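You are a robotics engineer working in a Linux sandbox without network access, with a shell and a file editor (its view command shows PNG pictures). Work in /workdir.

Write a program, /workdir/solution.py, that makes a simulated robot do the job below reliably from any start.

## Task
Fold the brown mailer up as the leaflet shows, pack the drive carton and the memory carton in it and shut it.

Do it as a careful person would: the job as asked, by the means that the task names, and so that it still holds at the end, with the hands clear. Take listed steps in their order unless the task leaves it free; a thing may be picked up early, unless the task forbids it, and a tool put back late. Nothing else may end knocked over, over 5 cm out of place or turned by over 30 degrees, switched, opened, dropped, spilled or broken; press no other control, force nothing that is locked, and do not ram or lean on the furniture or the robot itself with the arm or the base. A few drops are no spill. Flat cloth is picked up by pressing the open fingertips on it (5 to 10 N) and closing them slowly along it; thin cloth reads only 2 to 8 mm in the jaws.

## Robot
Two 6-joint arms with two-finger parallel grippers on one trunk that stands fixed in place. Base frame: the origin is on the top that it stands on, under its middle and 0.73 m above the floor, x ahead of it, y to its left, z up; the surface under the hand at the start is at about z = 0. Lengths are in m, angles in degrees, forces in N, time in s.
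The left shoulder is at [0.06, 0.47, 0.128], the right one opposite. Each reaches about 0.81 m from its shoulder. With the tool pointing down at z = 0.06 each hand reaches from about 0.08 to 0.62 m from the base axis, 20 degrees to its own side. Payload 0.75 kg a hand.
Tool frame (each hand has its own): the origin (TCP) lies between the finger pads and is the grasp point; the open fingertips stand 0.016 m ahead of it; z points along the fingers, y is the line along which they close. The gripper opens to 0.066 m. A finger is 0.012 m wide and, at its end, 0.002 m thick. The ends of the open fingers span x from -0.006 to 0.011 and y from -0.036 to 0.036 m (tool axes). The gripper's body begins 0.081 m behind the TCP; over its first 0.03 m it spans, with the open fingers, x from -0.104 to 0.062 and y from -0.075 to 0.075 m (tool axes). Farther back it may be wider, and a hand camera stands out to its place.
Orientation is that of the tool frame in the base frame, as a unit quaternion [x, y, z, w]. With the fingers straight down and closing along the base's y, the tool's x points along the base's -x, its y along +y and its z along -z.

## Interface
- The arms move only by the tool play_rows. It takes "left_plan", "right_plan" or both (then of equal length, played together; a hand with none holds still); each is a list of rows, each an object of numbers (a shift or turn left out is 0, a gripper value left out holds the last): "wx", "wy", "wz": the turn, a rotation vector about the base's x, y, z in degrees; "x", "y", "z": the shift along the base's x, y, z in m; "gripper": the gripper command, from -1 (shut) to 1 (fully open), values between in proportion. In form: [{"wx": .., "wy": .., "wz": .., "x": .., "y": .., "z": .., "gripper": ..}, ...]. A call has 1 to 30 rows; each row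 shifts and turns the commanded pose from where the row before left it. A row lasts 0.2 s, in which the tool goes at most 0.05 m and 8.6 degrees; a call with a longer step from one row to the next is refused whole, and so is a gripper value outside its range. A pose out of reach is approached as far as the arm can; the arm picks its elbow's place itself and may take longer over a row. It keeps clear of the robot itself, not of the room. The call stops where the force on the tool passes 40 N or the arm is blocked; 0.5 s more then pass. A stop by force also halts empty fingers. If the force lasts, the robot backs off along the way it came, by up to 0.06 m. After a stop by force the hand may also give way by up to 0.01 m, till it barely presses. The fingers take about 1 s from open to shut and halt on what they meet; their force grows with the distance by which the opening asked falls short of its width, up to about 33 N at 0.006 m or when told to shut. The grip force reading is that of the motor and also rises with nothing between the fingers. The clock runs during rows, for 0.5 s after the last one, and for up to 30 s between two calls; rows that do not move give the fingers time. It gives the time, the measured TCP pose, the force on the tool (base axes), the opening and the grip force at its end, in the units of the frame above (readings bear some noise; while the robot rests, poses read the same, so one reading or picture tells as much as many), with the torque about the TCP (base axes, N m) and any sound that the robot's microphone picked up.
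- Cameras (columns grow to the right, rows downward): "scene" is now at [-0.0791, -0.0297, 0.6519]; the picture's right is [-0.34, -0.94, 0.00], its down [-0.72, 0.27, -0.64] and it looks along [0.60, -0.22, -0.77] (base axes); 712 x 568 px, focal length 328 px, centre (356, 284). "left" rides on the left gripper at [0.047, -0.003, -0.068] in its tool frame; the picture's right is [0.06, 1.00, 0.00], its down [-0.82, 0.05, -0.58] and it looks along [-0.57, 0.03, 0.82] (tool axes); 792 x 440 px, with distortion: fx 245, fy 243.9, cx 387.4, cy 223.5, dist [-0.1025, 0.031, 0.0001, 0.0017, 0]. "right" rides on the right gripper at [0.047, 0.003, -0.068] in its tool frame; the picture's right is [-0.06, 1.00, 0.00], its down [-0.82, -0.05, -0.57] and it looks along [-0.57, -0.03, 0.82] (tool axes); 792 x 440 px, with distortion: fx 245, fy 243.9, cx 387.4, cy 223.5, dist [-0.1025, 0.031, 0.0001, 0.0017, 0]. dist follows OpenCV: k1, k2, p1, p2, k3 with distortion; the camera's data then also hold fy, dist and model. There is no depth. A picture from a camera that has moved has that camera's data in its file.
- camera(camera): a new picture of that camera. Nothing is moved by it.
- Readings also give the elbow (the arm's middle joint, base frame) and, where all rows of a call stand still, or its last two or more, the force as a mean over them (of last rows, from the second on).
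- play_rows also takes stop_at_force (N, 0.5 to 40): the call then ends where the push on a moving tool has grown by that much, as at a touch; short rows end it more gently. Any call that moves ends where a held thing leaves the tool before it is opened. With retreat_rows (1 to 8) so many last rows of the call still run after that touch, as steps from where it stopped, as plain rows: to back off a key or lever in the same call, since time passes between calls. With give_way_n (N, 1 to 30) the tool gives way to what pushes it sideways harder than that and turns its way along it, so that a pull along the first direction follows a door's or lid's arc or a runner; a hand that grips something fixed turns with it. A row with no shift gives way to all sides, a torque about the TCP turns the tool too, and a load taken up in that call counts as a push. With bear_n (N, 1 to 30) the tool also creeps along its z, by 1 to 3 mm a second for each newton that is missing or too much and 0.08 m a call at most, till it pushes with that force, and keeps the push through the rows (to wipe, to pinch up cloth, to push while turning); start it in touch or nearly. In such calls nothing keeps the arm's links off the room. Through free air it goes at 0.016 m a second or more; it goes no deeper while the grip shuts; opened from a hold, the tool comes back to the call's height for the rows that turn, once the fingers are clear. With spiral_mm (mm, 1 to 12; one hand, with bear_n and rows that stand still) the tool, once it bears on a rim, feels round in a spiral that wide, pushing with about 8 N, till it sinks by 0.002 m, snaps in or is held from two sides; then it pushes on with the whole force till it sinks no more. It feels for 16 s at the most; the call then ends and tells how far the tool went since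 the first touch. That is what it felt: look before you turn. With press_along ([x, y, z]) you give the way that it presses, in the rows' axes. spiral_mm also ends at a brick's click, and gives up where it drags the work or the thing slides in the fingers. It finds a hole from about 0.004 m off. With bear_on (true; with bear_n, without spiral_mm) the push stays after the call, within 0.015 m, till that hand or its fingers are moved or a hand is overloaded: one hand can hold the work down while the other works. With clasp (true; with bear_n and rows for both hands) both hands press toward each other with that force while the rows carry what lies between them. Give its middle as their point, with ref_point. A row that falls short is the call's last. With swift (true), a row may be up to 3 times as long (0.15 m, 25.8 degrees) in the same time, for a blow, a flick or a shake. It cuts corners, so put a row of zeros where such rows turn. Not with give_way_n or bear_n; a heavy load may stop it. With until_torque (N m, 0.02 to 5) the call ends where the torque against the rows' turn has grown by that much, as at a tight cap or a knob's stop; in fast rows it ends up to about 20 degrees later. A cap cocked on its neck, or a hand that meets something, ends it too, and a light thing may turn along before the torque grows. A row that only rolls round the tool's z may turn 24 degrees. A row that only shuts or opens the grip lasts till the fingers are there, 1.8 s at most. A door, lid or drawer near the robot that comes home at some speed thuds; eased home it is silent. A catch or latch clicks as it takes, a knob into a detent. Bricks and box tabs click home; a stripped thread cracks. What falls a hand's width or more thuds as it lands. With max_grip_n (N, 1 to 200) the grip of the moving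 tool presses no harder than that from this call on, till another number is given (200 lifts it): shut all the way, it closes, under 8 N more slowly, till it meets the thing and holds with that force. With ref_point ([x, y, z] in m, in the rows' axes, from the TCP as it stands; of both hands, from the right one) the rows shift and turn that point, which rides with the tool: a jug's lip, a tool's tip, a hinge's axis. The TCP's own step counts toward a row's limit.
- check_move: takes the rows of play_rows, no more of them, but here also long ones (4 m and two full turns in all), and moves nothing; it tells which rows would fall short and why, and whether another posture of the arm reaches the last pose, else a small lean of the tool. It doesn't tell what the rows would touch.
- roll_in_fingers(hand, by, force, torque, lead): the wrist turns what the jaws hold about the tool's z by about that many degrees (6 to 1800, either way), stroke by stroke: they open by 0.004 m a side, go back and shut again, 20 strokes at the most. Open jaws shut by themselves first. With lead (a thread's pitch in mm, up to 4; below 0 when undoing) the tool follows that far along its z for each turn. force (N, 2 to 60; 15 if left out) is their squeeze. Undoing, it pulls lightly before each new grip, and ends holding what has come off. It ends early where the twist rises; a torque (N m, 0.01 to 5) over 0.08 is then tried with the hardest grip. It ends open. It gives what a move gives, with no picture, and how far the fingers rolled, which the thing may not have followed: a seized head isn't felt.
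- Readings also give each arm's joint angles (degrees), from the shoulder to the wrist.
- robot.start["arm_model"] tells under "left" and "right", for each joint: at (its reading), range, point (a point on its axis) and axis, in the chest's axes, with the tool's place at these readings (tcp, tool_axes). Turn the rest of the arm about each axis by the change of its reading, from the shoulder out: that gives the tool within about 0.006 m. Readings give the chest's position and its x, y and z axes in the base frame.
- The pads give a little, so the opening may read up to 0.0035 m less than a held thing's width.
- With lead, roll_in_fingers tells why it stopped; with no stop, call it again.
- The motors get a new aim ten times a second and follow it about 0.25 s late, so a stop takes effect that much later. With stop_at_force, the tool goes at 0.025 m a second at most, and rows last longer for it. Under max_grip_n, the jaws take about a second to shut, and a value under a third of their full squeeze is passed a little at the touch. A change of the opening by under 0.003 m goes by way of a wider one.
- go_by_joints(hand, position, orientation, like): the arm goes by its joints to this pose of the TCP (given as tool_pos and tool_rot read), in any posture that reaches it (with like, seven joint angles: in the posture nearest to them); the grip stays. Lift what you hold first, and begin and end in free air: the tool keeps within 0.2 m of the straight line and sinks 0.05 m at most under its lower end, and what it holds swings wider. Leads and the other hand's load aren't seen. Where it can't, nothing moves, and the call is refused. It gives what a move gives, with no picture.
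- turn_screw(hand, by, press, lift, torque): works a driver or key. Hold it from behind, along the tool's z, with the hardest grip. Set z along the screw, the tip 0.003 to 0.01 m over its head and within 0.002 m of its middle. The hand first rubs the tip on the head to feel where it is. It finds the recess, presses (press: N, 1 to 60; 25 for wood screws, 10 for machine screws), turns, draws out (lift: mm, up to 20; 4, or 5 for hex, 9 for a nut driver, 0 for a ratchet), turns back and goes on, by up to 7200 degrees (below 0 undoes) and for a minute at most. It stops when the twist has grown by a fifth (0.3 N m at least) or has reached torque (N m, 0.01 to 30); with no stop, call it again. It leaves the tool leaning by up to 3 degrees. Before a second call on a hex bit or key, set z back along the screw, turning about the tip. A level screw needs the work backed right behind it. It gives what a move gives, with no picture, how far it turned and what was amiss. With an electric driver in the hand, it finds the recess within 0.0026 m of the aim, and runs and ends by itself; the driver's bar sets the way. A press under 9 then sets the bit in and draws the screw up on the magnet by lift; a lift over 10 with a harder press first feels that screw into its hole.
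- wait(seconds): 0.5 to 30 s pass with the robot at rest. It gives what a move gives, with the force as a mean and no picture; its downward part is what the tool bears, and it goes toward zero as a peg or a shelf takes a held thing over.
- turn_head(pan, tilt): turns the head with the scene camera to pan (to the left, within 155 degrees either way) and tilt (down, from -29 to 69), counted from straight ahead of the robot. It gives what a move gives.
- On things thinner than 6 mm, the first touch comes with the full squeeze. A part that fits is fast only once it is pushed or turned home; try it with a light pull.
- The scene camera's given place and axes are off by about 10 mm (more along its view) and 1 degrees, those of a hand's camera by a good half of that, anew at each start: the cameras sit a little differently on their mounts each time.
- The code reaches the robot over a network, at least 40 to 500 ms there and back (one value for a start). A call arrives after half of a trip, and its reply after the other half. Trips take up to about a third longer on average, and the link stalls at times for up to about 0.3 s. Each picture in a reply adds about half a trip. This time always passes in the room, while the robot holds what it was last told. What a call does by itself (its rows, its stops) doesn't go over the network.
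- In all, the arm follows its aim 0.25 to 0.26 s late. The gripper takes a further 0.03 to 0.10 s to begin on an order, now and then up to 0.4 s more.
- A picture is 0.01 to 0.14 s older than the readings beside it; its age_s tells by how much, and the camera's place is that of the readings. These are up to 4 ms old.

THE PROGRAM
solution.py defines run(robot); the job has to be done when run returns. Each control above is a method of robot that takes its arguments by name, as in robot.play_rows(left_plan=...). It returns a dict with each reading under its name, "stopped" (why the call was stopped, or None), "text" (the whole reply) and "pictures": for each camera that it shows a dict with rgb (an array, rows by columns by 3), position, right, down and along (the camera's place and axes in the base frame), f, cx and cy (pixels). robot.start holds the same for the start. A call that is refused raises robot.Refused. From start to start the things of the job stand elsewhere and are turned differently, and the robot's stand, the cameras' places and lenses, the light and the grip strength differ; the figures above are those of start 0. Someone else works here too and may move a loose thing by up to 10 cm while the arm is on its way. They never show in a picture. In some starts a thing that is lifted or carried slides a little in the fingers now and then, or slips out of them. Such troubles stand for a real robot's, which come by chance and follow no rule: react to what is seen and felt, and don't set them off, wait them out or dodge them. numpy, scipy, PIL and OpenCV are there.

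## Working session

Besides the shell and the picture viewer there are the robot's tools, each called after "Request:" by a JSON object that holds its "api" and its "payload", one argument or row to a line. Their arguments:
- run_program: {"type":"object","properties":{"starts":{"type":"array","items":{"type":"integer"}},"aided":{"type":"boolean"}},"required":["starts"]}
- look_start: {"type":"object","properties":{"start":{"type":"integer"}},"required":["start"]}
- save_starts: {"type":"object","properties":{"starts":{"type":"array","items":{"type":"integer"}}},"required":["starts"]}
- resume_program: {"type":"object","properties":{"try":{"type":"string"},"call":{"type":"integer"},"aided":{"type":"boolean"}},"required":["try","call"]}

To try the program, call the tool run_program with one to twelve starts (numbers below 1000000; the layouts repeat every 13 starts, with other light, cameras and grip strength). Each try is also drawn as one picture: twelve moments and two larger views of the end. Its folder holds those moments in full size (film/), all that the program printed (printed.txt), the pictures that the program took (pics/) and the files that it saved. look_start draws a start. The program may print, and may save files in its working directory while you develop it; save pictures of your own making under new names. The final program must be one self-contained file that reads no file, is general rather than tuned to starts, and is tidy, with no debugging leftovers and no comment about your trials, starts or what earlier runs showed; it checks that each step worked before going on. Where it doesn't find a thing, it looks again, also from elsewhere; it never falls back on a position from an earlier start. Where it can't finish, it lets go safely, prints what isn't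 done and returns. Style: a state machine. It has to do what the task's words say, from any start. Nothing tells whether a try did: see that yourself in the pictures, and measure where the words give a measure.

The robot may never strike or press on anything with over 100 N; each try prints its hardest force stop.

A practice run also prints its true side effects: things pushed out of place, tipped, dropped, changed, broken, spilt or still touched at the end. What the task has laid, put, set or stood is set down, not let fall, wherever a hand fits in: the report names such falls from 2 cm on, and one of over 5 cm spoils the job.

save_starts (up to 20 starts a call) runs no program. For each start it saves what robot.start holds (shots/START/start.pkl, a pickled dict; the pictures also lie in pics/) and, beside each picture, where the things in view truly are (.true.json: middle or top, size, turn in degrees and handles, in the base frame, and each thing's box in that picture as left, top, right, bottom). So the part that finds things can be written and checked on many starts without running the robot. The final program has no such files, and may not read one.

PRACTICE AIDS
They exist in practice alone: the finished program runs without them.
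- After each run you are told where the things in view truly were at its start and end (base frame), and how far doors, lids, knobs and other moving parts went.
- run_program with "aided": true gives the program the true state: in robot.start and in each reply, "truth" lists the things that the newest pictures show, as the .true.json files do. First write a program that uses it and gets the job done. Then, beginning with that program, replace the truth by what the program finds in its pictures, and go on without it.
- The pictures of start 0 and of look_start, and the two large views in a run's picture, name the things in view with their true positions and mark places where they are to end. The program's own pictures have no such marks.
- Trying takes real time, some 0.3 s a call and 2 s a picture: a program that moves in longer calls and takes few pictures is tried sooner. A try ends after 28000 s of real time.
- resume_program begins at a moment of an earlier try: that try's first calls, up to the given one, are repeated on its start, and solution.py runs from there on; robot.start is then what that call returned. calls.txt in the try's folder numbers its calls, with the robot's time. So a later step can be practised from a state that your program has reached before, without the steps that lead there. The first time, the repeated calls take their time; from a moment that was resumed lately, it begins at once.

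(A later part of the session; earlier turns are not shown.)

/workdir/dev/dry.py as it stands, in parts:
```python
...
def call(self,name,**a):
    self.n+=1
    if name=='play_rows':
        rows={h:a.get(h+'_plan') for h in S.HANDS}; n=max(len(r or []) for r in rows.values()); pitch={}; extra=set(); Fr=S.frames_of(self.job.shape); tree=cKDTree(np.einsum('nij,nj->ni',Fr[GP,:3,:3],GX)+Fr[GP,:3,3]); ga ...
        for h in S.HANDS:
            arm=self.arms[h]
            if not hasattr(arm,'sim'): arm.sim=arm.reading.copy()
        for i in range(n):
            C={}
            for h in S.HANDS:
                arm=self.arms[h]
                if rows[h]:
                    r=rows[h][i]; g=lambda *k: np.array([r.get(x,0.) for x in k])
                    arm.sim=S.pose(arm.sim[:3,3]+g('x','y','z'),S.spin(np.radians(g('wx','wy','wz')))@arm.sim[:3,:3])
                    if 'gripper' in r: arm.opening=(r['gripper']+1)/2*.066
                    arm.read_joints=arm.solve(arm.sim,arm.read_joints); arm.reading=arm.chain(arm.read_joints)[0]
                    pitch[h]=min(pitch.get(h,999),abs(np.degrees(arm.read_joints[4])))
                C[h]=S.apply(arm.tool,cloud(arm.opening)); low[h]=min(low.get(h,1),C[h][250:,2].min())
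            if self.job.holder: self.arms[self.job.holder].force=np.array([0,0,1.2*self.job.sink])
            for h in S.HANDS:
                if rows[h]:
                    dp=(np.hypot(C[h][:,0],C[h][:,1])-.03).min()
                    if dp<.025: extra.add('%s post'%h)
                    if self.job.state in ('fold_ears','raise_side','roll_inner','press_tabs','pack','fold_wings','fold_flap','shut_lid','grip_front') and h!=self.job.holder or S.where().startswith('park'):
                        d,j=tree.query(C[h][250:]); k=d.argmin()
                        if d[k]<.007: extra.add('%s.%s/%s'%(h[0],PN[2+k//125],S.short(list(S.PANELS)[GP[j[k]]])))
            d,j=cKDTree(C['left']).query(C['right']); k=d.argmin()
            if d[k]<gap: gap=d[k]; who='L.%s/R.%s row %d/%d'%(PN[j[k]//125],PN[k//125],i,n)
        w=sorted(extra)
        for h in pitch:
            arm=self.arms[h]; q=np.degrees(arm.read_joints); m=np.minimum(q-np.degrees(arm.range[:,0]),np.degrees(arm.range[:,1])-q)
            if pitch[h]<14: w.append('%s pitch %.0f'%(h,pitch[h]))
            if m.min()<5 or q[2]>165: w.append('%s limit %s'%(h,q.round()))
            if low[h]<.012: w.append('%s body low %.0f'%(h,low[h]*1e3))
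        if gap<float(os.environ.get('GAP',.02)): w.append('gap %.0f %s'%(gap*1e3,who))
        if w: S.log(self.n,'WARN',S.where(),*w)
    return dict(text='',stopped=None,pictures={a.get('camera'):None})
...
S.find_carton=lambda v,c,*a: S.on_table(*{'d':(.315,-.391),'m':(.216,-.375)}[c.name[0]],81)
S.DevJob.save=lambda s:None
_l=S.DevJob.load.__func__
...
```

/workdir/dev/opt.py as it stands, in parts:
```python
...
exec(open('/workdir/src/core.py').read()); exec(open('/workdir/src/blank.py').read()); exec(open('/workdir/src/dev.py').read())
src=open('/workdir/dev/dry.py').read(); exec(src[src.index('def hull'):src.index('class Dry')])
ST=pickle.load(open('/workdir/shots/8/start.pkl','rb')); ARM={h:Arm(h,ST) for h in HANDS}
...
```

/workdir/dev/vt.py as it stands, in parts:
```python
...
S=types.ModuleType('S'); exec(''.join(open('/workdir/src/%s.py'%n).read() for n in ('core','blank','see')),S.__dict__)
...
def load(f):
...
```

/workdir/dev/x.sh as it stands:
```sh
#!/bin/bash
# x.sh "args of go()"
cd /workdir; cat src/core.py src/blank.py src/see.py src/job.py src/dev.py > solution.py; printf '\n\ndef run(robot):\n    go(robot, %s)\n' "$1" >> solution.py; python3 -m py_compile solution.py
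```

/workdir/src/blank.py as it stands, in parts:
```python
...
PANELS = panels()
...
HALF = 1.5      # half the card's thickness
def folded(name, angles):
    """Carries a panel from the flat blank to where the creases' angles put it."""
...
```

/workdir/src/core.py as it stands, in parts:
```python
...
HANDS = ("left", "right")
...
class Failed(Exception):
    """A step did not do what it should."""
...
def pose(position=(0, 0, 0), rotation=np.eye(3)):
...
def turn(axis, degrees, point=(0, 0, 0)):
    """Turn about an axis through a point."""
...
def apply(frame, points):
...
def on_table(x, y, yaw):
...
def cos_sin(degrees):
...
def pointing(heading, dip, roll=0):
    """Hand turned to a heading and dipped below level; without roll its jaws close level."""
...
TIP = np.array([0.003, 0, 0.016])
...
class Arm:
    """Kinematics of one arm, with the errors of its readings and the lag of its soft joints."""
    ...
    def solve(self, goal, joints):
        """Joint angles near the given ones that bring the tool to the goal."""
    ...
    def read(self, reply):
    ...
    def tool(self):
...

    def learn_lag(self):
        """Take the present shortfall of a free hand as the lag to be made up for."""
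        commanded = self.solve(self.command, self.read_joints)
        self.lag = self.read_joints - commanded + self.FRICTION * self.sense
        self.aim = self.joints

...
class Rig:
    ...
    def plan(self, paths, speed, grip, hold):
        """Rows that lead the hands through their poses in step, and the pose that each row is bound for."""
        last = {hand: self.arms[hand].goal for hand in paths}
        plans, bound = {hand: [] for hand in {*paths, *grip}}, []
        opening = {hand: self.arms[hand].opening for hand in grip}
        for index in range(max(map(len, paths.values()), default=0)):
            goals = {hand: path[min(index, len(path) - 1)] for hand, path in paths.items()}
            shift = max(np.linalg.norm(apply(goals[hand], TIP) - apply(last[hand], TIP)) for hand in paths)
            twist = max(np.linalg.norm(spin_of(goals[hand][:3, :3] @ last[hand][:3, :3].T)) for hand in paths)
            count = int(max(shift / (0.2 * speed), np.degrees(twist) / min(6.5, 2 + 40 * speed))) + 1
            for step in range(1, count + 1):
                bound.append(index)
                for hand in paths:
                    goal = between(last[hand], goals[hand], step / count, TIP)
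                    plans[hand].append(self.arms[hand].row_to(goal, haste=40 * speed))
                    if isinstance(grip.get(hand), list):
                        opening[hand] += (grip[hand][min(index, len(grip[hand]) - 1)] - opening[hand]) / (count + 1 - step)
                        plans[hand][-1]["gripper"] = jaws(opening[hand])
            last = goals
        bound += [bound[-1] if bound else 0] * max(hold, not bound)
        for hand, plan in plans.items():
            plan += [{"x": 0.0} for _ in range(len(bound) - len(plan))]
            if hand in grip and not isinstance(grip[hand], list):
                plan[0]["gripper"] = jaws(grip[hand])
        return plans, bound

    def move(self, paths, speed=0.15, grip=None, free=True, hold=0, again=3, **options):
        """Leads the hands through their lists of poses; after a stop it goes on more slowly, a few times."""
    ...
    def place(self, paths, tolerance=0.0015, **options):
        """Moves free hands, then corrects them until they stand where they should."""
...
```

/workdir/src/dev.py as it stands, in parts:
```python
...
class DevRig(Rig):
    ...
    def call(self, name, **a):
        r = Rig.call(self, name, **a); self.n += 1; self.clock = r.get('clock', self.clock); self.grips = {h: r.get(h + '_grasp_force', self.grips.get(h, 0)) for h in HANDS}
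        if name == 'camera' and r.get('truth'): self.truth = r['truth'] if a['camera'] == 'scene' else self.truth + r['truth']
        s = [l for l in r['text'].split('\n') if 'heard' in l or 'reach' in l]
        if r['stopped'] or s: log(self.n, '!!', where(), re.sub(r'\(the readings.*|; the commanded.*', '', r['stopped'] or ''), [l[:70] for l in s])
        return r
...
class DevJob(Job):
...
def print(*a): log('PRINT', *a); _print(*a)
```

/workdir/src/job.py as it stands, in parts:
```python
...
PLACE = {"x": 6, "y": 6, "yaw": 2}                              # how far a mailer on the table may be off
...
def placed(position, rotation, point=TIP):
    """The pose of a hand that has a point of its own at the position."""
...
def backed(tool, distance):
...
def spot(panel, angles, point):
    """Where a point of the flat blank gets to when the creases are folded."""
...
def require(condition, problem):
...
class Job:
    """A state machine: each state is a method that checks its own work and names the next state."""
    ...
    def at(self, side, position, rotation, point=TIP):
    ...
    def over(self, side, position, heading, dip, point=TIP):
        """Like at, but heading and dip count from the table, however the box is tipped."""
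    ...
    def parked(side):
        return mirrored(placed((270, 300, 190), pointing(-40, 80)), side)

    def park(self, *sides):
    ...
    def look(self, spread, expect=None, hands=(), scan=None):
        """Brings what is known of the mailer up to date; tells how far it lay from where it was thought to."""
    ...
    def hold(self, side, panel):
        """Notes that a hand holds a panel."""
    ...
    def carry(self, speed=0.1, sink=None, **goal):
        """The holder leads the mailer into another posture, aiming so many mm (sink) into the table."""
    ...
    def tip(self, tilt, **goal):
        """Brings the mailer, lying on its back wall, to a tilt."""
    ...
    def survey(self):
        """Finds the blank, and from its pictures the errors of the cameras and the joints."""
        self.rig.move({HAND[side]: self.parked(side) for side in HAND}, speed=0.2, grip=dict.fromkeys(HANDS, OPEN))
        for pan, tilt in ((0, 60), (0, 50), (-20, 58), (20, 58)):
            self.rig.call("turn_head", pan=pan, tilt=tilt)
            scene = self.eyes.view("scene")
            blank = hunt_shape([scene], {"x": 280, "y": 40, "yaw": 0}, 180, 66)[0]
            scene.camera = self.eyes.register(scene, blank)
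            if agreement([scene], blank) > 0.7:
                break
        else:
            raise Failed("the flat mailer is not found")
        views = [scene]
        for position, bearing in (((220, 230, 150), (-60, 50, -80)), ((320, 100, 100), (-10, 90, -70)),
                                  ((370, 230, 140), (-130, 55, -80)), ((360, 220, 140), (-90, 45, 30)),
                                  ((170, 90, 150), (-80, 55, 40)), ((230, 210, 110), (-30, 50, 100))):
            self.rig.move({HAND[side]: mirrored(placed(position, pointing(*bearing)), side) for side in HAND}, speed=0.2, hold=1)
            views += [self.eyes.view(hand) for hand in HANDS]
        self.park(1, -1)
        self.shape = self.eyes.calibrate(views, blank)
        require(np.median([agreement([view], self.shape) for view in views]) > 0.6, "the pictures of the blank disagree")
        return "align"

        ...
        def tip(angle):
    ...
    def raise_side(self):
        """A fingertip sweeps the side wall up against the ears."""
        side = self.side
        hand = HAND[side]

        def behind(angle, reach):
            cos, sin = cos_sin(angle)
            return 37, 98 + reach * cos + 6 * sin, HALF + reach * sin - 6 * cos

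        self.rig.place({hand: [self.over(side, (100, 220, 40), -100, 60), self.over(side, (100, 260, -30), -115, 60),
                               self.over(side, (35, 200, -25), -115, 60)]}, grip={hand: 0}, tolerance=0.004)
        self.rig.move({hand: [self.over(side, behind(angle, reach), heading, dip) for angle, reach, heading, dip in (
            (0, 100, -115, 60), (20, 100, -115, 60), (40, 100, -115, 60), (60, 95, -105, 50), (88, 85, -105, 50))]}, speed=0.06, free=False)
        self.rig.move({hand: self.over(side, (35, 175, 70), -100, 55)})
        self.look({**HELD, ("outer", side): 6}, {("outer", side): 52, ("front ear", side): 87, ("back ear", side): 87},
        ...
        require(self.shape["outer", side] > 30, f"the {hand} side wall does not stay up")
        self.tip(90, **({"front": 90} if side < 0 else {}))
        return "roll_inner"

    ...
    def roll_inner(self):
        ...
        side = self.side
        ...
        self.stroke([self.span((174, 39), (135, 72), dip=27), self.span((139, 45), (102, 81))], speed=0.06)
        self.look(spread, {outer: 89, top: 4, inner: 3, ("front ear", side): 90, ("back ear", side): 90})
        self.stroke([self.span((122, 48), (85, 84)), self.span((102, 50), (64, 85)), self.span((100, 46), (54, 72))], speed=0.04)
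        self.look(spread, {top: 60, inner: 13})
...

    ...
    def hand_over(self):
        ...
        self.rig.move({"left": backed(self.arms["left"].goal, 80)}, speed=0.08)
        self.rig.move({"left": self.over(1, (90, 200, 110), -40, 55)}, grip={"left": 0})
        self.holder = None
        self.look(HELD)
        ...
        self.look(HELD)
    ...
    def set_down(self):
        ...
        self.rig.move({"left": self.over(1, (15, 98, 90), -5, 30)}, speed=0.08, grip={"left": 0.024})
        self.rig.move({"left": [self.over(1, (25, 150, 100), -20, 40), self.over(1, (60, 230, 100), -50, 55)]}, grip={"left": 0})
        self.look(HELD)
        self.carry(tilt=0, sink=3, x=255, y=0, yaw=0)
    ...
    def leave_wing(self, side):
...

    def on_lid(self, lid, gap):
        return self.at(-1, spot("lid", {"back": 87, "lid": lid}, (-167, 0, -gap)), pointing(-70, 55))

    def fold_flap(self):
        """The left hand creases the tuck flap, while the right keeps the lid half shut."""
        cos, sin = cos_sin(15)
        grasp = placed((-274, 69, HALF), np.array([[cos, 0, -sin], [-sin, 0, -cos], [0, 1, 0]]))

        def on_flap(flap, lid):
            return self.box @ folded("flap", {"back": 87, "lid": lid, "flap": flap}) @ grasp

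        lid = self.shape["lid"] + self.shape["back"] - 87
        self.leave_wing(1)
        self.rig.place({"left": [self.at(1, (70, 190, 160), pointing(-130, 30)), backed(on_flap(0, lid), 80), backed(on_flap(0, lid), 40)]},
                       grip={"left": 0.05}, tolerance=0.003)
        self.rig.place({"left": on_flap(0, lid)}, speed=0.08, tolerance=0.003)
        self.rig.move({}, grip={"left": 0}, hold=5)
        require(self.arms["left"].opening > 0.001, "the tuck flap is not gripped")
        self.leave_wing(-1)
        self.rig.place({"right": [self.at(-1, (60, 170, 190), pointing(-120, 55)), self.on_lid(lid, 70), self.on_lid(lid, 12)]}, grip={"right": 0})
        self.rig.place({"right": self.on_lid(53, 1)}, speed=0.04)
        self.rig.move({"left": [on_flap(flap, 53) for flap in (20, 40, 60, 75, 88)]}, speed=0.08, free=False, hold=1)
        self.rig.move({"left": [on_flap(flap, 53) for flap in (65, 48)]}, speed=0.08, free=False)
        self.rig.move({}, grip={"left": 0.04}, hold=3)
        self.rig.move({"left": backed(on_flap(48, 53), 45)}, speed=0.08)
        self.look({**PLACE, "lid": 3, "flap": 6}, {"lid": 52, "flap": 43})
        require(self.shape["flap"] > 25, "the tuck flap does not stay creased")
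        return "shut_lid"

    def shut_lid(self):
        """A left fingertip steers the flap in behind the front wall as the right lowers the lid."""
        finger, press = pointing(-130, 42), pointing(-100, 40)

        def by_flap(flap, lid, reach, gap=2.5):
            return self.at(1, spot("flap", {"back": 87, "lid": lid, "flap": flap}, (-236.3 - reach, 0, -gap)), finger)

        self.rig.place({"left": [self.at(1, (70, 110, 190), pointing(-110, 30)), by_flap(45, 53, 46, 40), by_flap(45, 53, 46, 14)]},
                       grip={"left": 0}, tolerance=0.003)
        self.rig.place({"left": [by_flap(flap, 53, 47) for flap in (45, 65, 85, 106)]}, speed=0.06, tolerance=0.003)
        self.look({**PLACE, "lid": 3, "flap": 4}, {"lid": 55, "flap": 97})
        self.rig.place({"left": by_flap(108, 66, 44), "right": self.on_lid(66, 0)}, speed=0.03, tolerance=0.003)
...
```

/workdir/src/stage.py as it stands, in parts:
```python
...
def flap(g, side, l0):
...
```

```bash
cd /workdir
python3 - <<'E'
p='src/core.py'; s=open(p).read()
s=s.replace("""            count = int(max(shift / (0.2 * speed), np.degrees(twist) / min(6.5, 2 + 40 * speed))) + 1
""","""            swing = max(self.arms[hand].swing_to(goals[hand]) for hand in paths)
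            count = int(max(shift / (0.2 * speed), np.degrees(twist) / min(6.5, 2 + 40 * speed), swing / (2 + 12 * speed))) + 1
""")
s=s.replace('''    def learn_lag(self):''','''    def swing_to(self, goal):
        """The most that one of the big joints has to turn, in degrees: their drag reads as a force on the tool."""
        return np.degrees(np.abs(self.solve(goal, self.aim) - self.aim)[:3].max())

    def learn_lag(self):''')
open(p,'w').write(s)

p='src/job.py'; s=open(p).read()
s=s.replace('''        self.tip(90, **({"front": 90} if side < 0 else {}))
        return "roll_inner"''','''        return "roll_inner"''')
s=s.replace('''        self.look(spread, {outer: 89, top: 4, inner: 3, ("front ear", side): 90, ("back ear", side): 90})
''','''        self.shape.update({outer: 89, top: 4, inner: 3, ("front ear", side): 90, ("back ear", side): 90})
        self.tip(90, **({"front": 90} if side < 0 else {}))
''')
s=s.replace('''        self.rig.move({"left": [self.over(1, (25, 150, 100), -20, 40), self.over(1, (60, 230, 100), -50, 55)]}, grip={"left": 0})
''','''        self.rig.move({"left": [self.over(1, (25, 150, 95), -20, 40), self.over(1, (60, 230, 60), -50, 65)]}, speed=0.1)
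''')
a=s.index("    def on_lid(self"); 
s=s[:a]+'''    def on_lid(self, lid, gap):
        return self.at(-1, spot("lid", {"back": 89, "lid": lid}, (-157, 0, -gap)), pointing(-70, 55))

    def on_flap(self, flap, lid, twist=0):
        """The left hand's grip on the flap's end, turned by so many degrees more than the flap."""
        cos, sin = cos_sin(18)
        grip = np.array([-268, 72, HALF])
        grasp = turn(Y, twist, grip / 1000) @ placed(grip, np.array([[cos, 0, -sin], [-sin, 0, -cos], [0, 1, 0]]))
        return self.box @ folded("flap", {"back": 89, "lid": lid, "flap": flap}) @ grasp

    def flap_in_hand(self):
        """The flap's angle, from where the left fingertips are beside the lid."""
        x, _, z = apply(np.linalg.inv(self.box @ folded("lid", self.shape)) @ self.arms["left"].tool, TIP) * 1000
        return np.degrees(np.arctan2(z - HALF, PANELS["flap"][2][0] - x))

    def fold_flap(self):
        """The left hand grips the tuck flap and bends it under the lid, while a right fingertip bears on the lid."""
        lid = self.shape["lid"] + self.shape["back"] - 89
        self.leave_wing(1)
        self.rig.place({"left": [self.at(1, (70, 190, 160), pointing(-130, 30)), backed(self.on_flap(0, lid), 80), backed(self.on_flap(0, lid), 40)]},
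                       grip={"left": 0.05}, tolerance=0.003)
        self.look({**PLACE, "back": 1, "lid": 3})
        lid = self.shape["lid"] + self.shape["back"] - 89
        self.rig.place({"left": self.on_flap(0, lid)}, speed=0.08)
        self.rig.move({}, grip={"left": 0}, hold=5)
        require(self.arms["left"].opening > 0.001, "the tuck flap is not gripped")
        self.leave_wing(-1)
        self.rig.place({"right": [self.at(-1, (60, 170, 190), pointing(-120, 55)), self.on_lid(lid, 70), self.on_lid(lid, 12)]}, grip={"right": 0})
        self.rig.move({"right": self.on_lid(54, -4)}, speed=0.04)
        self.rig.move({"left": [self.on_flap(flap, 54, flap / 8) for flap in (20, 40, 60, 80)]}, speed=0.08, free=False, hold=1)
        for twist in (12, 18, 24):
            self.rig.move({"left": self.on_flap(104, 54, twist), "right": self.on_lid(54, -4)}, speed=0.04, free=False, hold=2)
            self.look({**PLACE, "back": 1, "lid": 3}, {"flap": 100})
            self.shape["flap"], self.twist = self.flap_in_hand(), twist
            print("flap", self.shape["flap"])
            if self.shape["flap"] > 98:
                return "shut_lid"
        raise Failed("the tuck flap does not bend under the lid")

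    def shut_lid(self):
        """Both hands lower the lid until the flap is behind the front wall; then a fingertip presses it home."""
        press = pointing(-100, 40)
        self.rig.move({"left": [self.on_flap(104, lid, self.twist) for lid in (62, 69)],
                       "right": [self.on_lid(lid, -4) for lid in (62, 69)]}, speed=0.03, free=False, hold=2)
        self.rig.move({"left": self.on_flap(94, 69), "right": self.on_lid(72, -5)}, speed=0.03, free=False, grip={"left": 0.01}, hold=3)
        self.rig.move({"left": backed(self.on_flap(94, 69), 45)}, speed=0.05, free=False)
        self.rig.move({"right": self.on_lid(82, -6)}, speed=0.03, free=False, hold=1)
        self.look({**PLACE, "back": 1, "lid": 5}, {"lid": 78}, scan={"flap": range(30, 110, 5)})
        self.rig.place({"left": [self.at(1, (60, 130, 130), press), self.at(1, (40, 60, 115), press)]}, grip={"left": 0}, tolerance=0.004)
        self.rig.move({"left": self.at(1, (42, 60, 56), press)}, speed=0.04, hold=3)
        self.rig.move({"left": self.at(1, (42, 60, 100), press), "right": self.at(-1, (-25, 0, 110), pointing(-70, 55))}, speed=0.05, free=False)
        self.park(1, -1)
        self.look({**PLACE, "lid": 5}, {"lid": 93, "flap": 84})
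        require(self.shape["lid"] > 85, "the lid does not stay shut")
        return "done"
'''
open(p,'w').write(s)

p='dev/dry.py'; s=open(p).read()
s=s.replace("C[h]=S.apply(arm.tool","""q=arm.read_joints; ey=abs(S.apply(S.turn(arm.axes[0],np.degrees(q[0]-arm.zero[0]),arm.points[0])@S.turn(arm.axes[1],np.degrees(q[1]-arm.zero[1]),arm.points[1]),arm.points[2])[1])*1e3
                if rows[h]: elb[h]=max(elb.get(h,0),ey)
                C[h]=S.apply(arm.tool""").replace("gap=1; low={}","gap=1; low={}; elb={}").replace("            if pitch[h]<14:","            if elb[h]>497: w.append('%s elbow %.0f'%(h,elb[h]))\n            if pitch[h]<14:")
s=s.replace("S.DevJob.save=lambda s:None","S.DevJob.save=lambda s:None; S.Job.flap_in_hand=lambda s:100")
open(p,'w').write(s)
E
dev/x.sh ""; GAP=.012 python3 dev/dry.py
```

```text
flap 100
1 WARN survey+2 left elbow 510 right elbow 510
3 WARN survey+16 left elbow 577 right elbow 577
4 WARN survey+16 left elbow 562 right elbow 562
8 WARN survey+16 left elbow 527 right elbow 527
9 WARN survey+18 left elbow 535 right elbow 535
10 WARN align+13 left elbow 502 right elbow 503
12 WARN align+16 left pitch 13
32 WARN grip_front+5 l.cam/l.fe
33 WARN grip_front+6 l.cam/l.fe
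36 WARN raise_back+7 right body low 10
61 WARN roll_inner+6 right pitch 12
66 WARN roll_inner+16 gap 10 L.d405/R.rail row 1/5
67 WARN roll_inner+17 gap 9 L.d405/R.rail row 7/8
68 WARN seat_tabs+3 gap 9 L.d405/R.rail row 0/5
69 WARN seat_tabs+4 gap 9 L.d405/R.rail row 0/5
70 WARN seat_tabs+6 gap 3 L.d405/R.wrist row 7/11
71 WARN seat_tabs+8 gap 6 L.d405/R.wrist row 0/8
76 WARN hand_over+7 left elbow 581
78 WARN push_ear+12 left elbow 568
79 WARN push_ear+14 l.cam/l.w l.rail/l.w
90 WARN roll_inner+6 left pitch 14
100 WARN seat_tabs+6 gap 10 L.rail/R.rail row 7/10
103 WARN set_down+3 left elbow 502
120 WARN pack+3 left elbow 510 right elbow 510
121 WARN pack+7 right elbow 504
133 WARN pack+3 left elbow 510 right elbow 510
134 WARN pack+7 right elbow 526
135 WARN pack+7 right elbow 521
136 WARN pack+11 right elbow 501
139 WARN pack+17 right elbow 524
146 WARN fold_wings+2 left elbow 510 right elbow 510
147 WARN fold_wings+5 left elbow 515 right elbow 515
150 WARN fold_wings+13 gap 9 L.d405/R.d405 row 4/23
153 WARN leave_wing+4 left limit [  43.   52.   51.   46.  123. -129.]
159 WARN leave_wing+4 right limit [  43.   52.   51.   46.  123. -129.]
164 WARN fold_flap+16 left body low 9
PRINT flap 100
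165 WARN shut_lid+3 left body low -18
166 WARN shut_lid+5 left body low -18
167 WARN shut_lid+6 left body low -15
168 WARN shut_lid+7 r.rail/Lid
169 WARN shut_lid+9 left body low -1
173 WARN shut_lid+12 left elbow 510 right elbow 510
```

```bash
cd /workdir && python3 - <<'E'
p='src/job.py'; s=open(p).read()
s=s.replace("placed((270, 300, 190), pointing(-40, 80))","placed((285, 285, 190), pointing(-40, 80))")
s=s.replace("((220, 230, 150), (-60, 50, -80))","((250, 150, 150), (-60, 55, -80))").replace("((230, 210, 110), (-30, 50, 100))","((245, 165, 110), (-30, 55, 100))")
s=s.replace('''        self.rig.move({"left": self.over(1, (90, 200, 110), -40, 55)}, grip={"left": 0})
''','''        self.rig.move({"left": [self.over(1, (80, 130, 100), -30, 50), self.parked(1)]})
''')
s=s.replace("np.array([[cos, 0, -sin], [-sin, 0, -cos], [0, 1, 0]]))\n        return self.box @ folded(\"flap\"","np.array([[-cos, 0, -sin], [sin, 0, -cos], [0, -1, 0]]))\n        return self.box @ folded(\"flap\"")
open(p,'w').write(s)
E
dev/x.sh ""; GAP=.015 python3 dev/dry.py v > /tmp/d.txt; grep WARN /tmp/d.txt | grep -v -E "seat_tabs|roll_inner"; sed -n '/== fold_flap/,$p' /tmp/d.txt | grep mv | sed -E 's/  */ /g; s/\[ /[/g; s/e\[0 0 0\] F\[[-0-9 ]*\] //g'
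```

```text
1 WARN survey+2 right elbow 497
3 WARN survey+16 left elbow 501 right elbow 501
9 WARN survey+18 left elbow 501 right elbow 501
12 WARN align+16 left pitch 13
32 WARN grip_front+5 l.cam/l.fe
33 WARN grip_front+6 l.cam/l.fe
36 WARN raise_back+7 right body low 10
76 WARN hand_over+7 left elbow 523
79 WARN push_ear+14 l.cam/l.w l.rail/l.w
103 WARN set_down+3 left elbow 502
134 WARN pack+7 right elbow 526
135 WARN pack+7 right elbow 521
136 WARN pack+11 right elbow 501
139 WARN pack+17 right elbow 524
147 WARN fold_wings+5 left elbow 504 right elbow 503
150 WARN fold_wings+13 gap 9 L.d405/R.d405 row 4/23
151 WARN fold_wings+13 gap 14 L.rail/R.rail row 5/17
153 WARN leave_wing+4 left limit [  43.   52.   51.   46.  123. -129.]
155 WARN fold_flap+4 left limit [  37.   19.  154.  143.   94. -175.]
156 WARN fold_flap+4 left limit [  44.   19.  147.  149.   88. -175.]
157 WARN fold_flap+4 left limit [  44.   19.  147.  149.   88. -175.]
158 WARN fold_flap+4 left limit [  44.   19.  147.  149.   88. -175.]
159 WARN fold_flap+4 left limit [  44.   19.  147.  149.   88. -175.]
160 WARN fold_flap+8 left limit [  48.   20.  140.  153.   82. -175.]
161 WARN fold_flap+8 left limit [  48.   20.  140.  153.   82. -175.]
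162 WARN fold_flap+8 left limit [  48.   20.  140.  153.   82. -175.]
163 WARN fold_flap+8 left limit [  48.   20.  140.  153.   82. -175.]
164 WARN fold_flap+9 left limit [  48.   20.  140.  153.   82. -175.]
166 WARN leave_wing+4 right limit [  43.   52.   51.   46.  123. -129.]
170 WARN fold_flap+14 left limit [  48.    9.  140.  148.   54. -175.]
171 WARN fold_flap+14 left limit [  46.    8.  138.  136.   49. -175.]
174 WARN shut_lid+5 left limit [  43.   15.  135.  127.   52. -174.]
175 WARN shut_lid+6 left limit [  37.    8.  142.  120.   55. -172.]
176 WARN shut_lid+7 r.rail/Lid
152 mv leave_wing+2 L[17 86 85] o36.0 [45 47 64 44 116 -134]
153 mv leave_wing+4 L[51 86 102] o36.0 [43 52 51 46 123 -129]
154 mv leave_wing+5 L[51 156 102] o36.0 [37 41 71 38 119 -141]
159 mv fold_flap+4 L[46 109 138] o50.0 [44 19 147 149 88 -175]
163 mv fold_flap+8 L[56 71 146] o50.0 [48 20 140 153 82 -175]
164 mv fold_flap+9 L[56 71 146] o0.0 [48 20 140 153 82 -175]
165 mv leave_wing+2 R[17 -86 85] o36.0 [45 47 64 44 116 -134]
166 mv leave_wing+4 R[51 -86 102] o36.0 [43 52 51 46 123 -129]
167 mv leave_wing+5 R[51 -156 102] o36.0 [37 41 71 38 119 -141]
168 mv fold_flap+12 R[-40 0 96] o0.0 [76 8 110 -7 27 11]
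169 mv fold_flap+13 R[-31 0 84] o0.0 [74 10 110 -6 25 9]
171 mv fold_flap+14 L[54 72 111] o0.0 [46 8 138 136 49 -175]
172 mv fold_flap+16 L[44 72 104] o0.0 [44 9 135 121 49 -160] R[-31 0 84] o0.0 [74 10 110 -6 25 9]
173 mv shut_lid+3 L[50 72 76] o0.0 [40 16 132 115 55 -146] R[-27 0 75] o0.0 [74 11 111 -5 24 8]
174 mv shut_lid+5 L[56 72 77] o10.0/0 [43 15 135 127 52 -174] R[-26 0 73] o0.0 [74 11 111 -5 23 8]
175 mv shut_lid+6 L[51 115 90] o10.0/0 [37 8 142 120 55 -172]
176 mv shut_lid+7 R[-25 0 66] o0.0 [73 12 111 -5 22 8]
177 mv shut_lid+9 L[40 60 115] o0.0 [46 7 116 64 43 -98]
178 mv shut_lid+10 L[42 60 56] o0.0 [46 14 120 76 40 -114]
179 mv shut_lid+11 L[42 60 100] o0.0 [46 9 117 67 42 -102] R[-25 0 110] o0.0 [73 8 107 -4 30 6]
180 mv shut_lid+12 L[53 285 190] o0.0 [39 -19 114 0 75 -1] R[53 -285 190] o0.0 [39 -19 114 0 75 -1]
```

```bash
cd /workdir && python3 - <<'E'
p='src/job.py'; s=open(p).read()
s=s.replace("np.array([[-cos, 0, -sin], [sin, 0, -cos], [0, -1, 0]]))\n        return self.box @ folded(\"flap\"","np.array([[cos, 0, -sin], [-sin, 0, -cos], [0, 1, 0]]))\n        return self.box @ folded(\"flap\"")
s=s.replace("cos, sin = cos_sin(18)\n        grip = np.array([-268, 72, HALF])","cos, sin = cos_sin(35)\n        grip = np.array([-273, 72, HALF])")
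open(p,'w').write(s)
E
dev/x.sh ""; GAP=.025 python3 dev/dry.py v > /tmp/d.txt;  sed -n '/== fold_flap/,$p' /tmp/d.txt | grep -E "mv|WARN" | sed -E 's/  */ /g; s/\[ /[/g; s/e\[0 0 0\] F\[[-0-9 ]*\] //g'
```

```text
152 WARN leave_wing+2 gap 21 L.rail/R.rail row 0/3
152 mv leave_wing+2 L[17 86 85] o36.0 [45 47 64 44 116 -134]
153 WARN leave_wing+4 left limit [43. 52. 51. 46. 123. -129.] gap 21 L.rail/R.rail row 0/5
153 mv leave_wing+4 L[51 86 102] o36.0 [43 52 51 46 123 -129]
154 mv leave_wing+5 L[51 156 102] o36.0 [37 41 71 38 119 -141]
155 WARN fold_flap+4 left limit [58. 27. 147. 175. 104. -121.] left body low -10
156 WARN fold_flap+4 left limit [58. 27. 147. 175. 104. -121.] left body low 3
157 WARN fold_flap+4 left limit [58. 27. 147. 175. 104. -121.] left body low 3
158 WARN fold_flap+4 left limit [58. 27. 147. 175. 104. -121.] left body low 3
158 mv fold_flap+4 L[36 101 140] o50.0 [58 27 147 175 104 -121]
159 WARN fold_flap+8 left limit [58. 26. 140. 175. 95. -120.] left body low 7
160 WARN fold_flap+8 left limit [58. 26. 140. 175. 95. -120.]
161 WARN fold_flap+8 left limit [58. 26. 140. 175. 95. -120.]
162 WARN fold_flap+8 left limit [58. 26. 140. 175. 95. -120.]
162 mv fold_flap+8 L[52 67 153] o50.0 [58 26 140 175 95 -120]
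163 WARN fold_flap+9 left limit [58. 26. 140. 175. 95. -120.]
163 mv fold_flap+9 L[52 67 153] o0.0 [58 26 140 175 95 -120]
164 mv leave_wing+2 R[17 -86 85] o36.0 [45 47 64 44 116 -134]
165 WARN leave_wing+4 right limit [43. 52. 51. 46. 123. -129.]
165 mv leave_wing+4 R[51 -86 102] o36.0 [43 52 51 46 123 -129]
166 mv leave_wing+5 R[51 -156 102] o36.0 [37 41 71 38 119 -141]
167 mv fold_flap+12 R[-40 0 96] o0.0 [76 8 110 -7 27 11]
168 mv fold_flap+13 R[-31 0 84] o0.0 [74 10 110 -6 25 9]
169 mv fold_flap+14 L[58 72 108] o0.0 [54 1 136 149 23 -20]
170 mv fold_flap+16 L[46 72 99] o0.0 [48 3 130 98 28 47] R[-31 0 84] o0.0 [74 10 110 -6 25 9]
171 mv shut_lid+3 L[51 72 71] o0.0 [43 11 126 90 38 61] R[-27 0 75] o0.0 [74 11 111 -5 24 8]
172 mv shut_lid+5 L[57 72 72] o10.0/0 [49 8 132 118 27 21] R[-26 0 73] o0.0 [74 11 111 -5 23 8]
173 mv shut_lid+6 L[49 109 97] o10.0/0 [45 -1 138 106 28 31]
174 WARN shut_lid+7 r.rail/Lid
174 mv shut_lid+7 R[-25 0 66] o0.0 [73 12 111 -5 22 8]
176 mv shut_lid+9 L[40 60 115] o0.0 [46 7 116 64 43 -98]
177 WARN shut_lid+10 gap 17 L.d405/R.d405 row 7/11
177 mv shut_lid+10 L[42 60 56] o0.0 [46 14 120 76 40 -114]
178 WARN shut_lid+11 gap 17 L.d405/R.d405 row 0/5
178 mv shut_lid+11 L[42 60 100] o0.0 [46 9 117 67 42 -102] R[-25 0 110] o0.0 [73 8 107 -4 30 6]
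179 mv shut_lid+12 L[53 285 190] o0.0 [39 -19 114 0 75 -1] R[53 -285 190] o0.0 [39 -19 114 0 75 -1]
```

```bash
cd /workdir && cat > dev/ex2.py <<'E'
import sys; sys.path.insert(0,'/workdir/dev')
from vt import *
st=pickle.load(open('/workdir/shots/8/start.pkl','rb')); a=S.Arm('left',st); a.range=a.range*0+[-7,7]
def placed(p,r): return S.pose(np.array(p)/1000-r@S.TIP,r)
def on(box,flap,lid,tw,sg,flip,d):
    c,s=S.cos_sin(sg); R=np.array([[c,0,-s],[-s,0,-c],[0,1,0]])*([-1,-1,1] if flip else 1); g=np.array([-236.3-d,72,1.5])
    return box@S.folded('flap',dict(back=89,lid=lid,flap=flap))@S.turn(S.Y,tw,g/1000)@placed(g,R)
C=np.array([(x,y,z) for x in (-.125,-.07) for y in (-.023,.023) for z in (-.08,-.135)]+[(x,y,z) for x in (-.02,.02) for y in (-.075,.075) for z in (-.072,-.108)])
for flip,sg,d in ((1,15,32),(1,25,35),(0,35,37)):
  for x,y,yaw in ((232,0,0),(232,0,-15),(232,0,-30),(232,-40,-15),(270,0,-15)):
    box=S.on_table(x/1e3,y/1e3,yaw); q=np.radians([44,9,135,110,49,-160 if flip else 30]); out=[]
    for row in ((104,69,18),(80,54,10),(48,54,0),(0,54,0)):
        T=on(box,*row,sg,flip,d); q=a.solve(T,q); out.append('%s z%.0f'%(np.degrees(q[2:]).round().astype(int),S.apply(T,C)[:,2].min()*1e3))
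    print(flip,sg,(x,y,yaw),*out[::-1])
E
python3 dev/ex2.py | sed -E 's/  */ /g; s/\[ /[/g'
```

```text
1 15 (232, 0, 0) [140 148 80 -294] z36 [140 148 64 -246] z55 [138 134 54 -195] z71 [132 116 59 -142] z69
1 15 (232, 0, -15) [126 126 81 -282] z36 [127 123 68 -232] z55 [124 109 61 -182] z71 [116 95 67 -130] z69
1 15 (232, 0, -30) [110 110 86 -270] z36 [111 104 74 -220] z55 [107 92 71 -171] z71 [96 81 78 -121] z69
1 15 (232, -40, -15) [120 130 77 -281] z36 [121 126 64 -231] z55 [118 112 57 -180] z71 [110 97 64 -127] z69
1 15 (270, 0, -15) [119 122 81 -278] z36 [121 118 68 -228] z55 [117 104 62 -177] z71 [108 91 69 -126] z69
1 25 (232, 0, 0) [141 164 88 -299] z28 [142 167 59 -254] z57 [138 140 38 -195] z82 [128 103 49 -129] z81
1 25 (232, 0, -15) [130 140 86 -289] z28 [132 137 61 -239] z57 [126 109 48 -178] z82 [112 84 61 -119] z81
1 25 (232, 0, -30) [115 122 88 -276] z28 [118 114 66 -225] z57 [111 90 59 -168] z82 [94 71 74 -113] z81
1 25 (232, -40, -15) [124 144 82 -288] z28 [126 141 57 -239] z57 [120 112 44 -176] z82 [106 85 58 -116] z81
1 25 (270, 0, -15) [124 136 85 -285] z28 [126 131 60 -235] z57 [119 104 50 -174] z82 [105 80 64 -116] z81
0 35 (232, 0, 0) [140 178 96 -121] z44 [142 187 56 -84] z59 [136 149 23 -20] z54 [124 86 43 68] z18
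0 35 (232, 0, -15) [132 153 92 -112] z44 [135 153 55 -67] z59 [126 108 34 7] z54 [109 71 57 73] z18
0 35 (232, 0, -30) [119 135 91 -101] z44 [123 127 59 -52] z59 [113 87 48 17] z54 [91 61 71 75] z18
0 35 (232, -40, -15) [125 158 88 -112] z44 [128 158 51 -69] z59 [120 110 30 9] z54 [102 71 54 77] z18
0 35 (270, 0, -15) [126 149 90 -109] z44 [129 146 54 -63] z59 [120 101 37 12] z54 [101 68 60 75] z18
```

```bash
cd /workdir && python3 - <<'E'
p='src/job.py'; s=open(p).read()
a=s.index('''        lid = self.shape["lid"] + self.shape["back"] - 89
        self.leave_wing(1)'''); b=s.index('''        self.rig.move({}, grip={"left": 0}, hold=5)
        require(self.arms["left"].opening > 0.001, "the tuck flap''')
s=s[:a]+'''        self.leave_wing(1)
        self.hold(-1, "floor")
        self.carry(0.06, x=235, y=5, yaw=-22)
        self.holder = None
        self.rig.move({"left": self.at(1, (40, 190, 170), pointing(-130, 35))}, grip={"left": 0.05})
        self.look({"x": 10, "y": 10, "yaw": 5, "back": 1, "lid": 3})
        lid = self.shape["lid"] + self.shape["back"] - 89
        self.rig.place({"left": [backed(self.on_flap(0, lid), 70), backed(self.on_flap(0, lid), 35)]}, tolerance=0.003)
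        self.rig.place({"left": self.on_flap(0, lid)}, speed=0.08)
'''+s[b:]
open(p,'w').write(s)
E
dev/x.sh ""; GAP=.025 python3 dev/dry.py v > /tmp/d.txt;  sed -n '/== fold_flap/,$p' /tmp/d.txt | grep -E "mv|WARN" | sed -E 's/  */ /g; s/\[ /[/g; s/e\[0 0 0\] F\[[-0-9 ]*\] //g'
```

```text
152 WARN leave_wing+2 gap 21 L.rail/R.rail row 0/3
152 mv leave_wing+2 L[17 86 85] o36.0 [45 47 64 44 116 -134]
153 WARN leave_wing+4 left limit [43. 52. 51. 46. 123. -129.] gap 21 L.rail/R.rail row 0/5
153 mv leave_wing+4 L[51 86 102] o36.0 [43 52 51 46 123 -129]
154 mv leave_wing+5 L[51 156 102] o36.0 [37 41 71 38 119 -141]
155 mv fold_flap+4 R[-13 -81 85] e[0 0 0] r[0 0 0] F[0 0 0] o0.0 [43 32 91 54 94 -131]
156 mv fold_flap+6 L[40 190 170] o50.0 [27 29 73 45 110 -122]
157 WARN fold_flap+9 left body low -7
157 mv fold_flap+9 L[46 101 141] o50.0 [39 31 131 139 96 -108]
158 WARN fold_flap+10 left body low 9
158 mv fold_flap+10 L[62 72 153] o50.0 [43 30 126 143 91 -106]
159 mv fold_flap+11 L[62 72 153] o0.0 [43 30 126 143 91 -106]
160 mv leave_wing+2 R[17 -86 85] o36.0 [43 32 91 54 94 -131]
161 mv leave_wing+4 R[51 -86 102] o36.0 [40 33 85 52 99 -130]
162 mv leave_wing+5 R[51 -156 102] o36.0 [35 24 102 49 97 -138]
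163 WARN fold_flap+14 right elbow 497
163 mv fold_flap+14 R[-40 0 96] o0.0 [82 15 101 -31 39 54]
164 mv fold_flap+15 R[-31 0 84] o0.0 [81 15 103 -32 36 54]
165 mv fold_flap+16 L[58 72 108] o0.0 [42 12 121 96 41 12]
166 mv fold_flap+18 L[46 72 99] o0.0 [40 16 112 73 51 53] R[-31 0 84] o0.0 [81 15 103 -32 36 54]
167 mv shut_lid+3 L[51 72 71] o0.0 [38 24 104 67 60 67] R[-27 0 75] o0.0 [80 16 103 -32 35 55]
168 mv shut_lid+5 L[57 72 72] o10.0/0 [40 19 114 81 47 38] R[-26 0 73] o0.0 [80 16 104 -33 34 55]
169 mv shut_lid+6 L[49 109 97] o10.0/0 [35 13 117 76 52 40]
170 WARN shut_lid+7 r.rail/Lid
170 mv shut_lid+7 R[-25 0 66] o0.0 [80 17 104 -34 33 56]
171 mv shut_lid+9 L[40 60 115] o0.0 [42 20 96 55 66 -105]
172 WARN shut_lid+10 gap 17 L.d405/R.d405 row 7/11
172 mv shut_lid+10 L[42 60 56] o0.0 [42 26 99 59 62 -114]
173 WARN shut_lid+11 gap 17 L.d405/R.d405 row 0/5
173 mv shut_lid+11 L[42 60 100] o0.0 [42 22 96 56 65 -107] R[-25 0 110] o0.0 [80 13 100 -28 40 50]
174 mv shut_lid+12 L[-59 278 190] o0.0 [39 -19 114 0 75 -1] R[155 -250 190] o0.0 [39 -19 114 0 75 -1]
```

```bash
cd /workdir && python3 - <<'E'
p='src/job.py'; s=open(p).read()
s=s.replace('''[backed(self.on_flap(0, lid), 70), backed(self.on_flap(0, lid), 35)]}, tolerance=0.003)''','''[pose(gap * self.box[:3, 1]) @ self.on_flap(0, lid) for gap in (0.08, 0.03)]}, tolerance=0.003)''')
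open(p,'w').write(s)
p='src/dev.py'; s=open(p).read()
s=s.replace("if 'heard' in l or 'reach' in l]","if 'heard' in l or 'reach' in l or 'backed' in l]").replace("""re.sub(r'\\(the readings.*|; the commanded.*', '', r['stopped'] or ''), [l[:70] for l in s])""","""re.sub(r'\\(the readings[^)]*\\)|; the commanded pose is now the measured one', '', r['stopped'] or '')[:230], [l[:70] for l in s], *([np.array(r[h + '_wrist_force']) for h in HANDS] if r['stopped'] else []))""")
open(p,'w').write(s)
E
dev/x.sh "verbose=('fold_flap','shut_lid')"; GAP=.008 python3 dev/dry.py | grep -v elbow
```

```text
flap 100
12 WARN align+16 left pitch 13
32 WARN grip_front+5 l.cam/l.fe
33 WARN grip_front+6 l.cam/l.fe
36 WARN raise_back+7 right body low 10
61 WARN roll_inner+6 right pitch 12
70 WARN seat_tabs+6 gap 3 L.d405/R.wrist row 7/11
71 WARN seat_tabs+8 gap 6 L.d405/R.wrist row 0/8
79 WARN push_ear+14 l.cam/l.w l.rail/l.w
90 WARN roll_inner+6 left pitch 14
153 WARN leave_wing+4 left limit [  43.   52.   51.   46.  123. -129.]
PRINT flap 100
170 WARN shut_lid+7 r.rail/Lid
```

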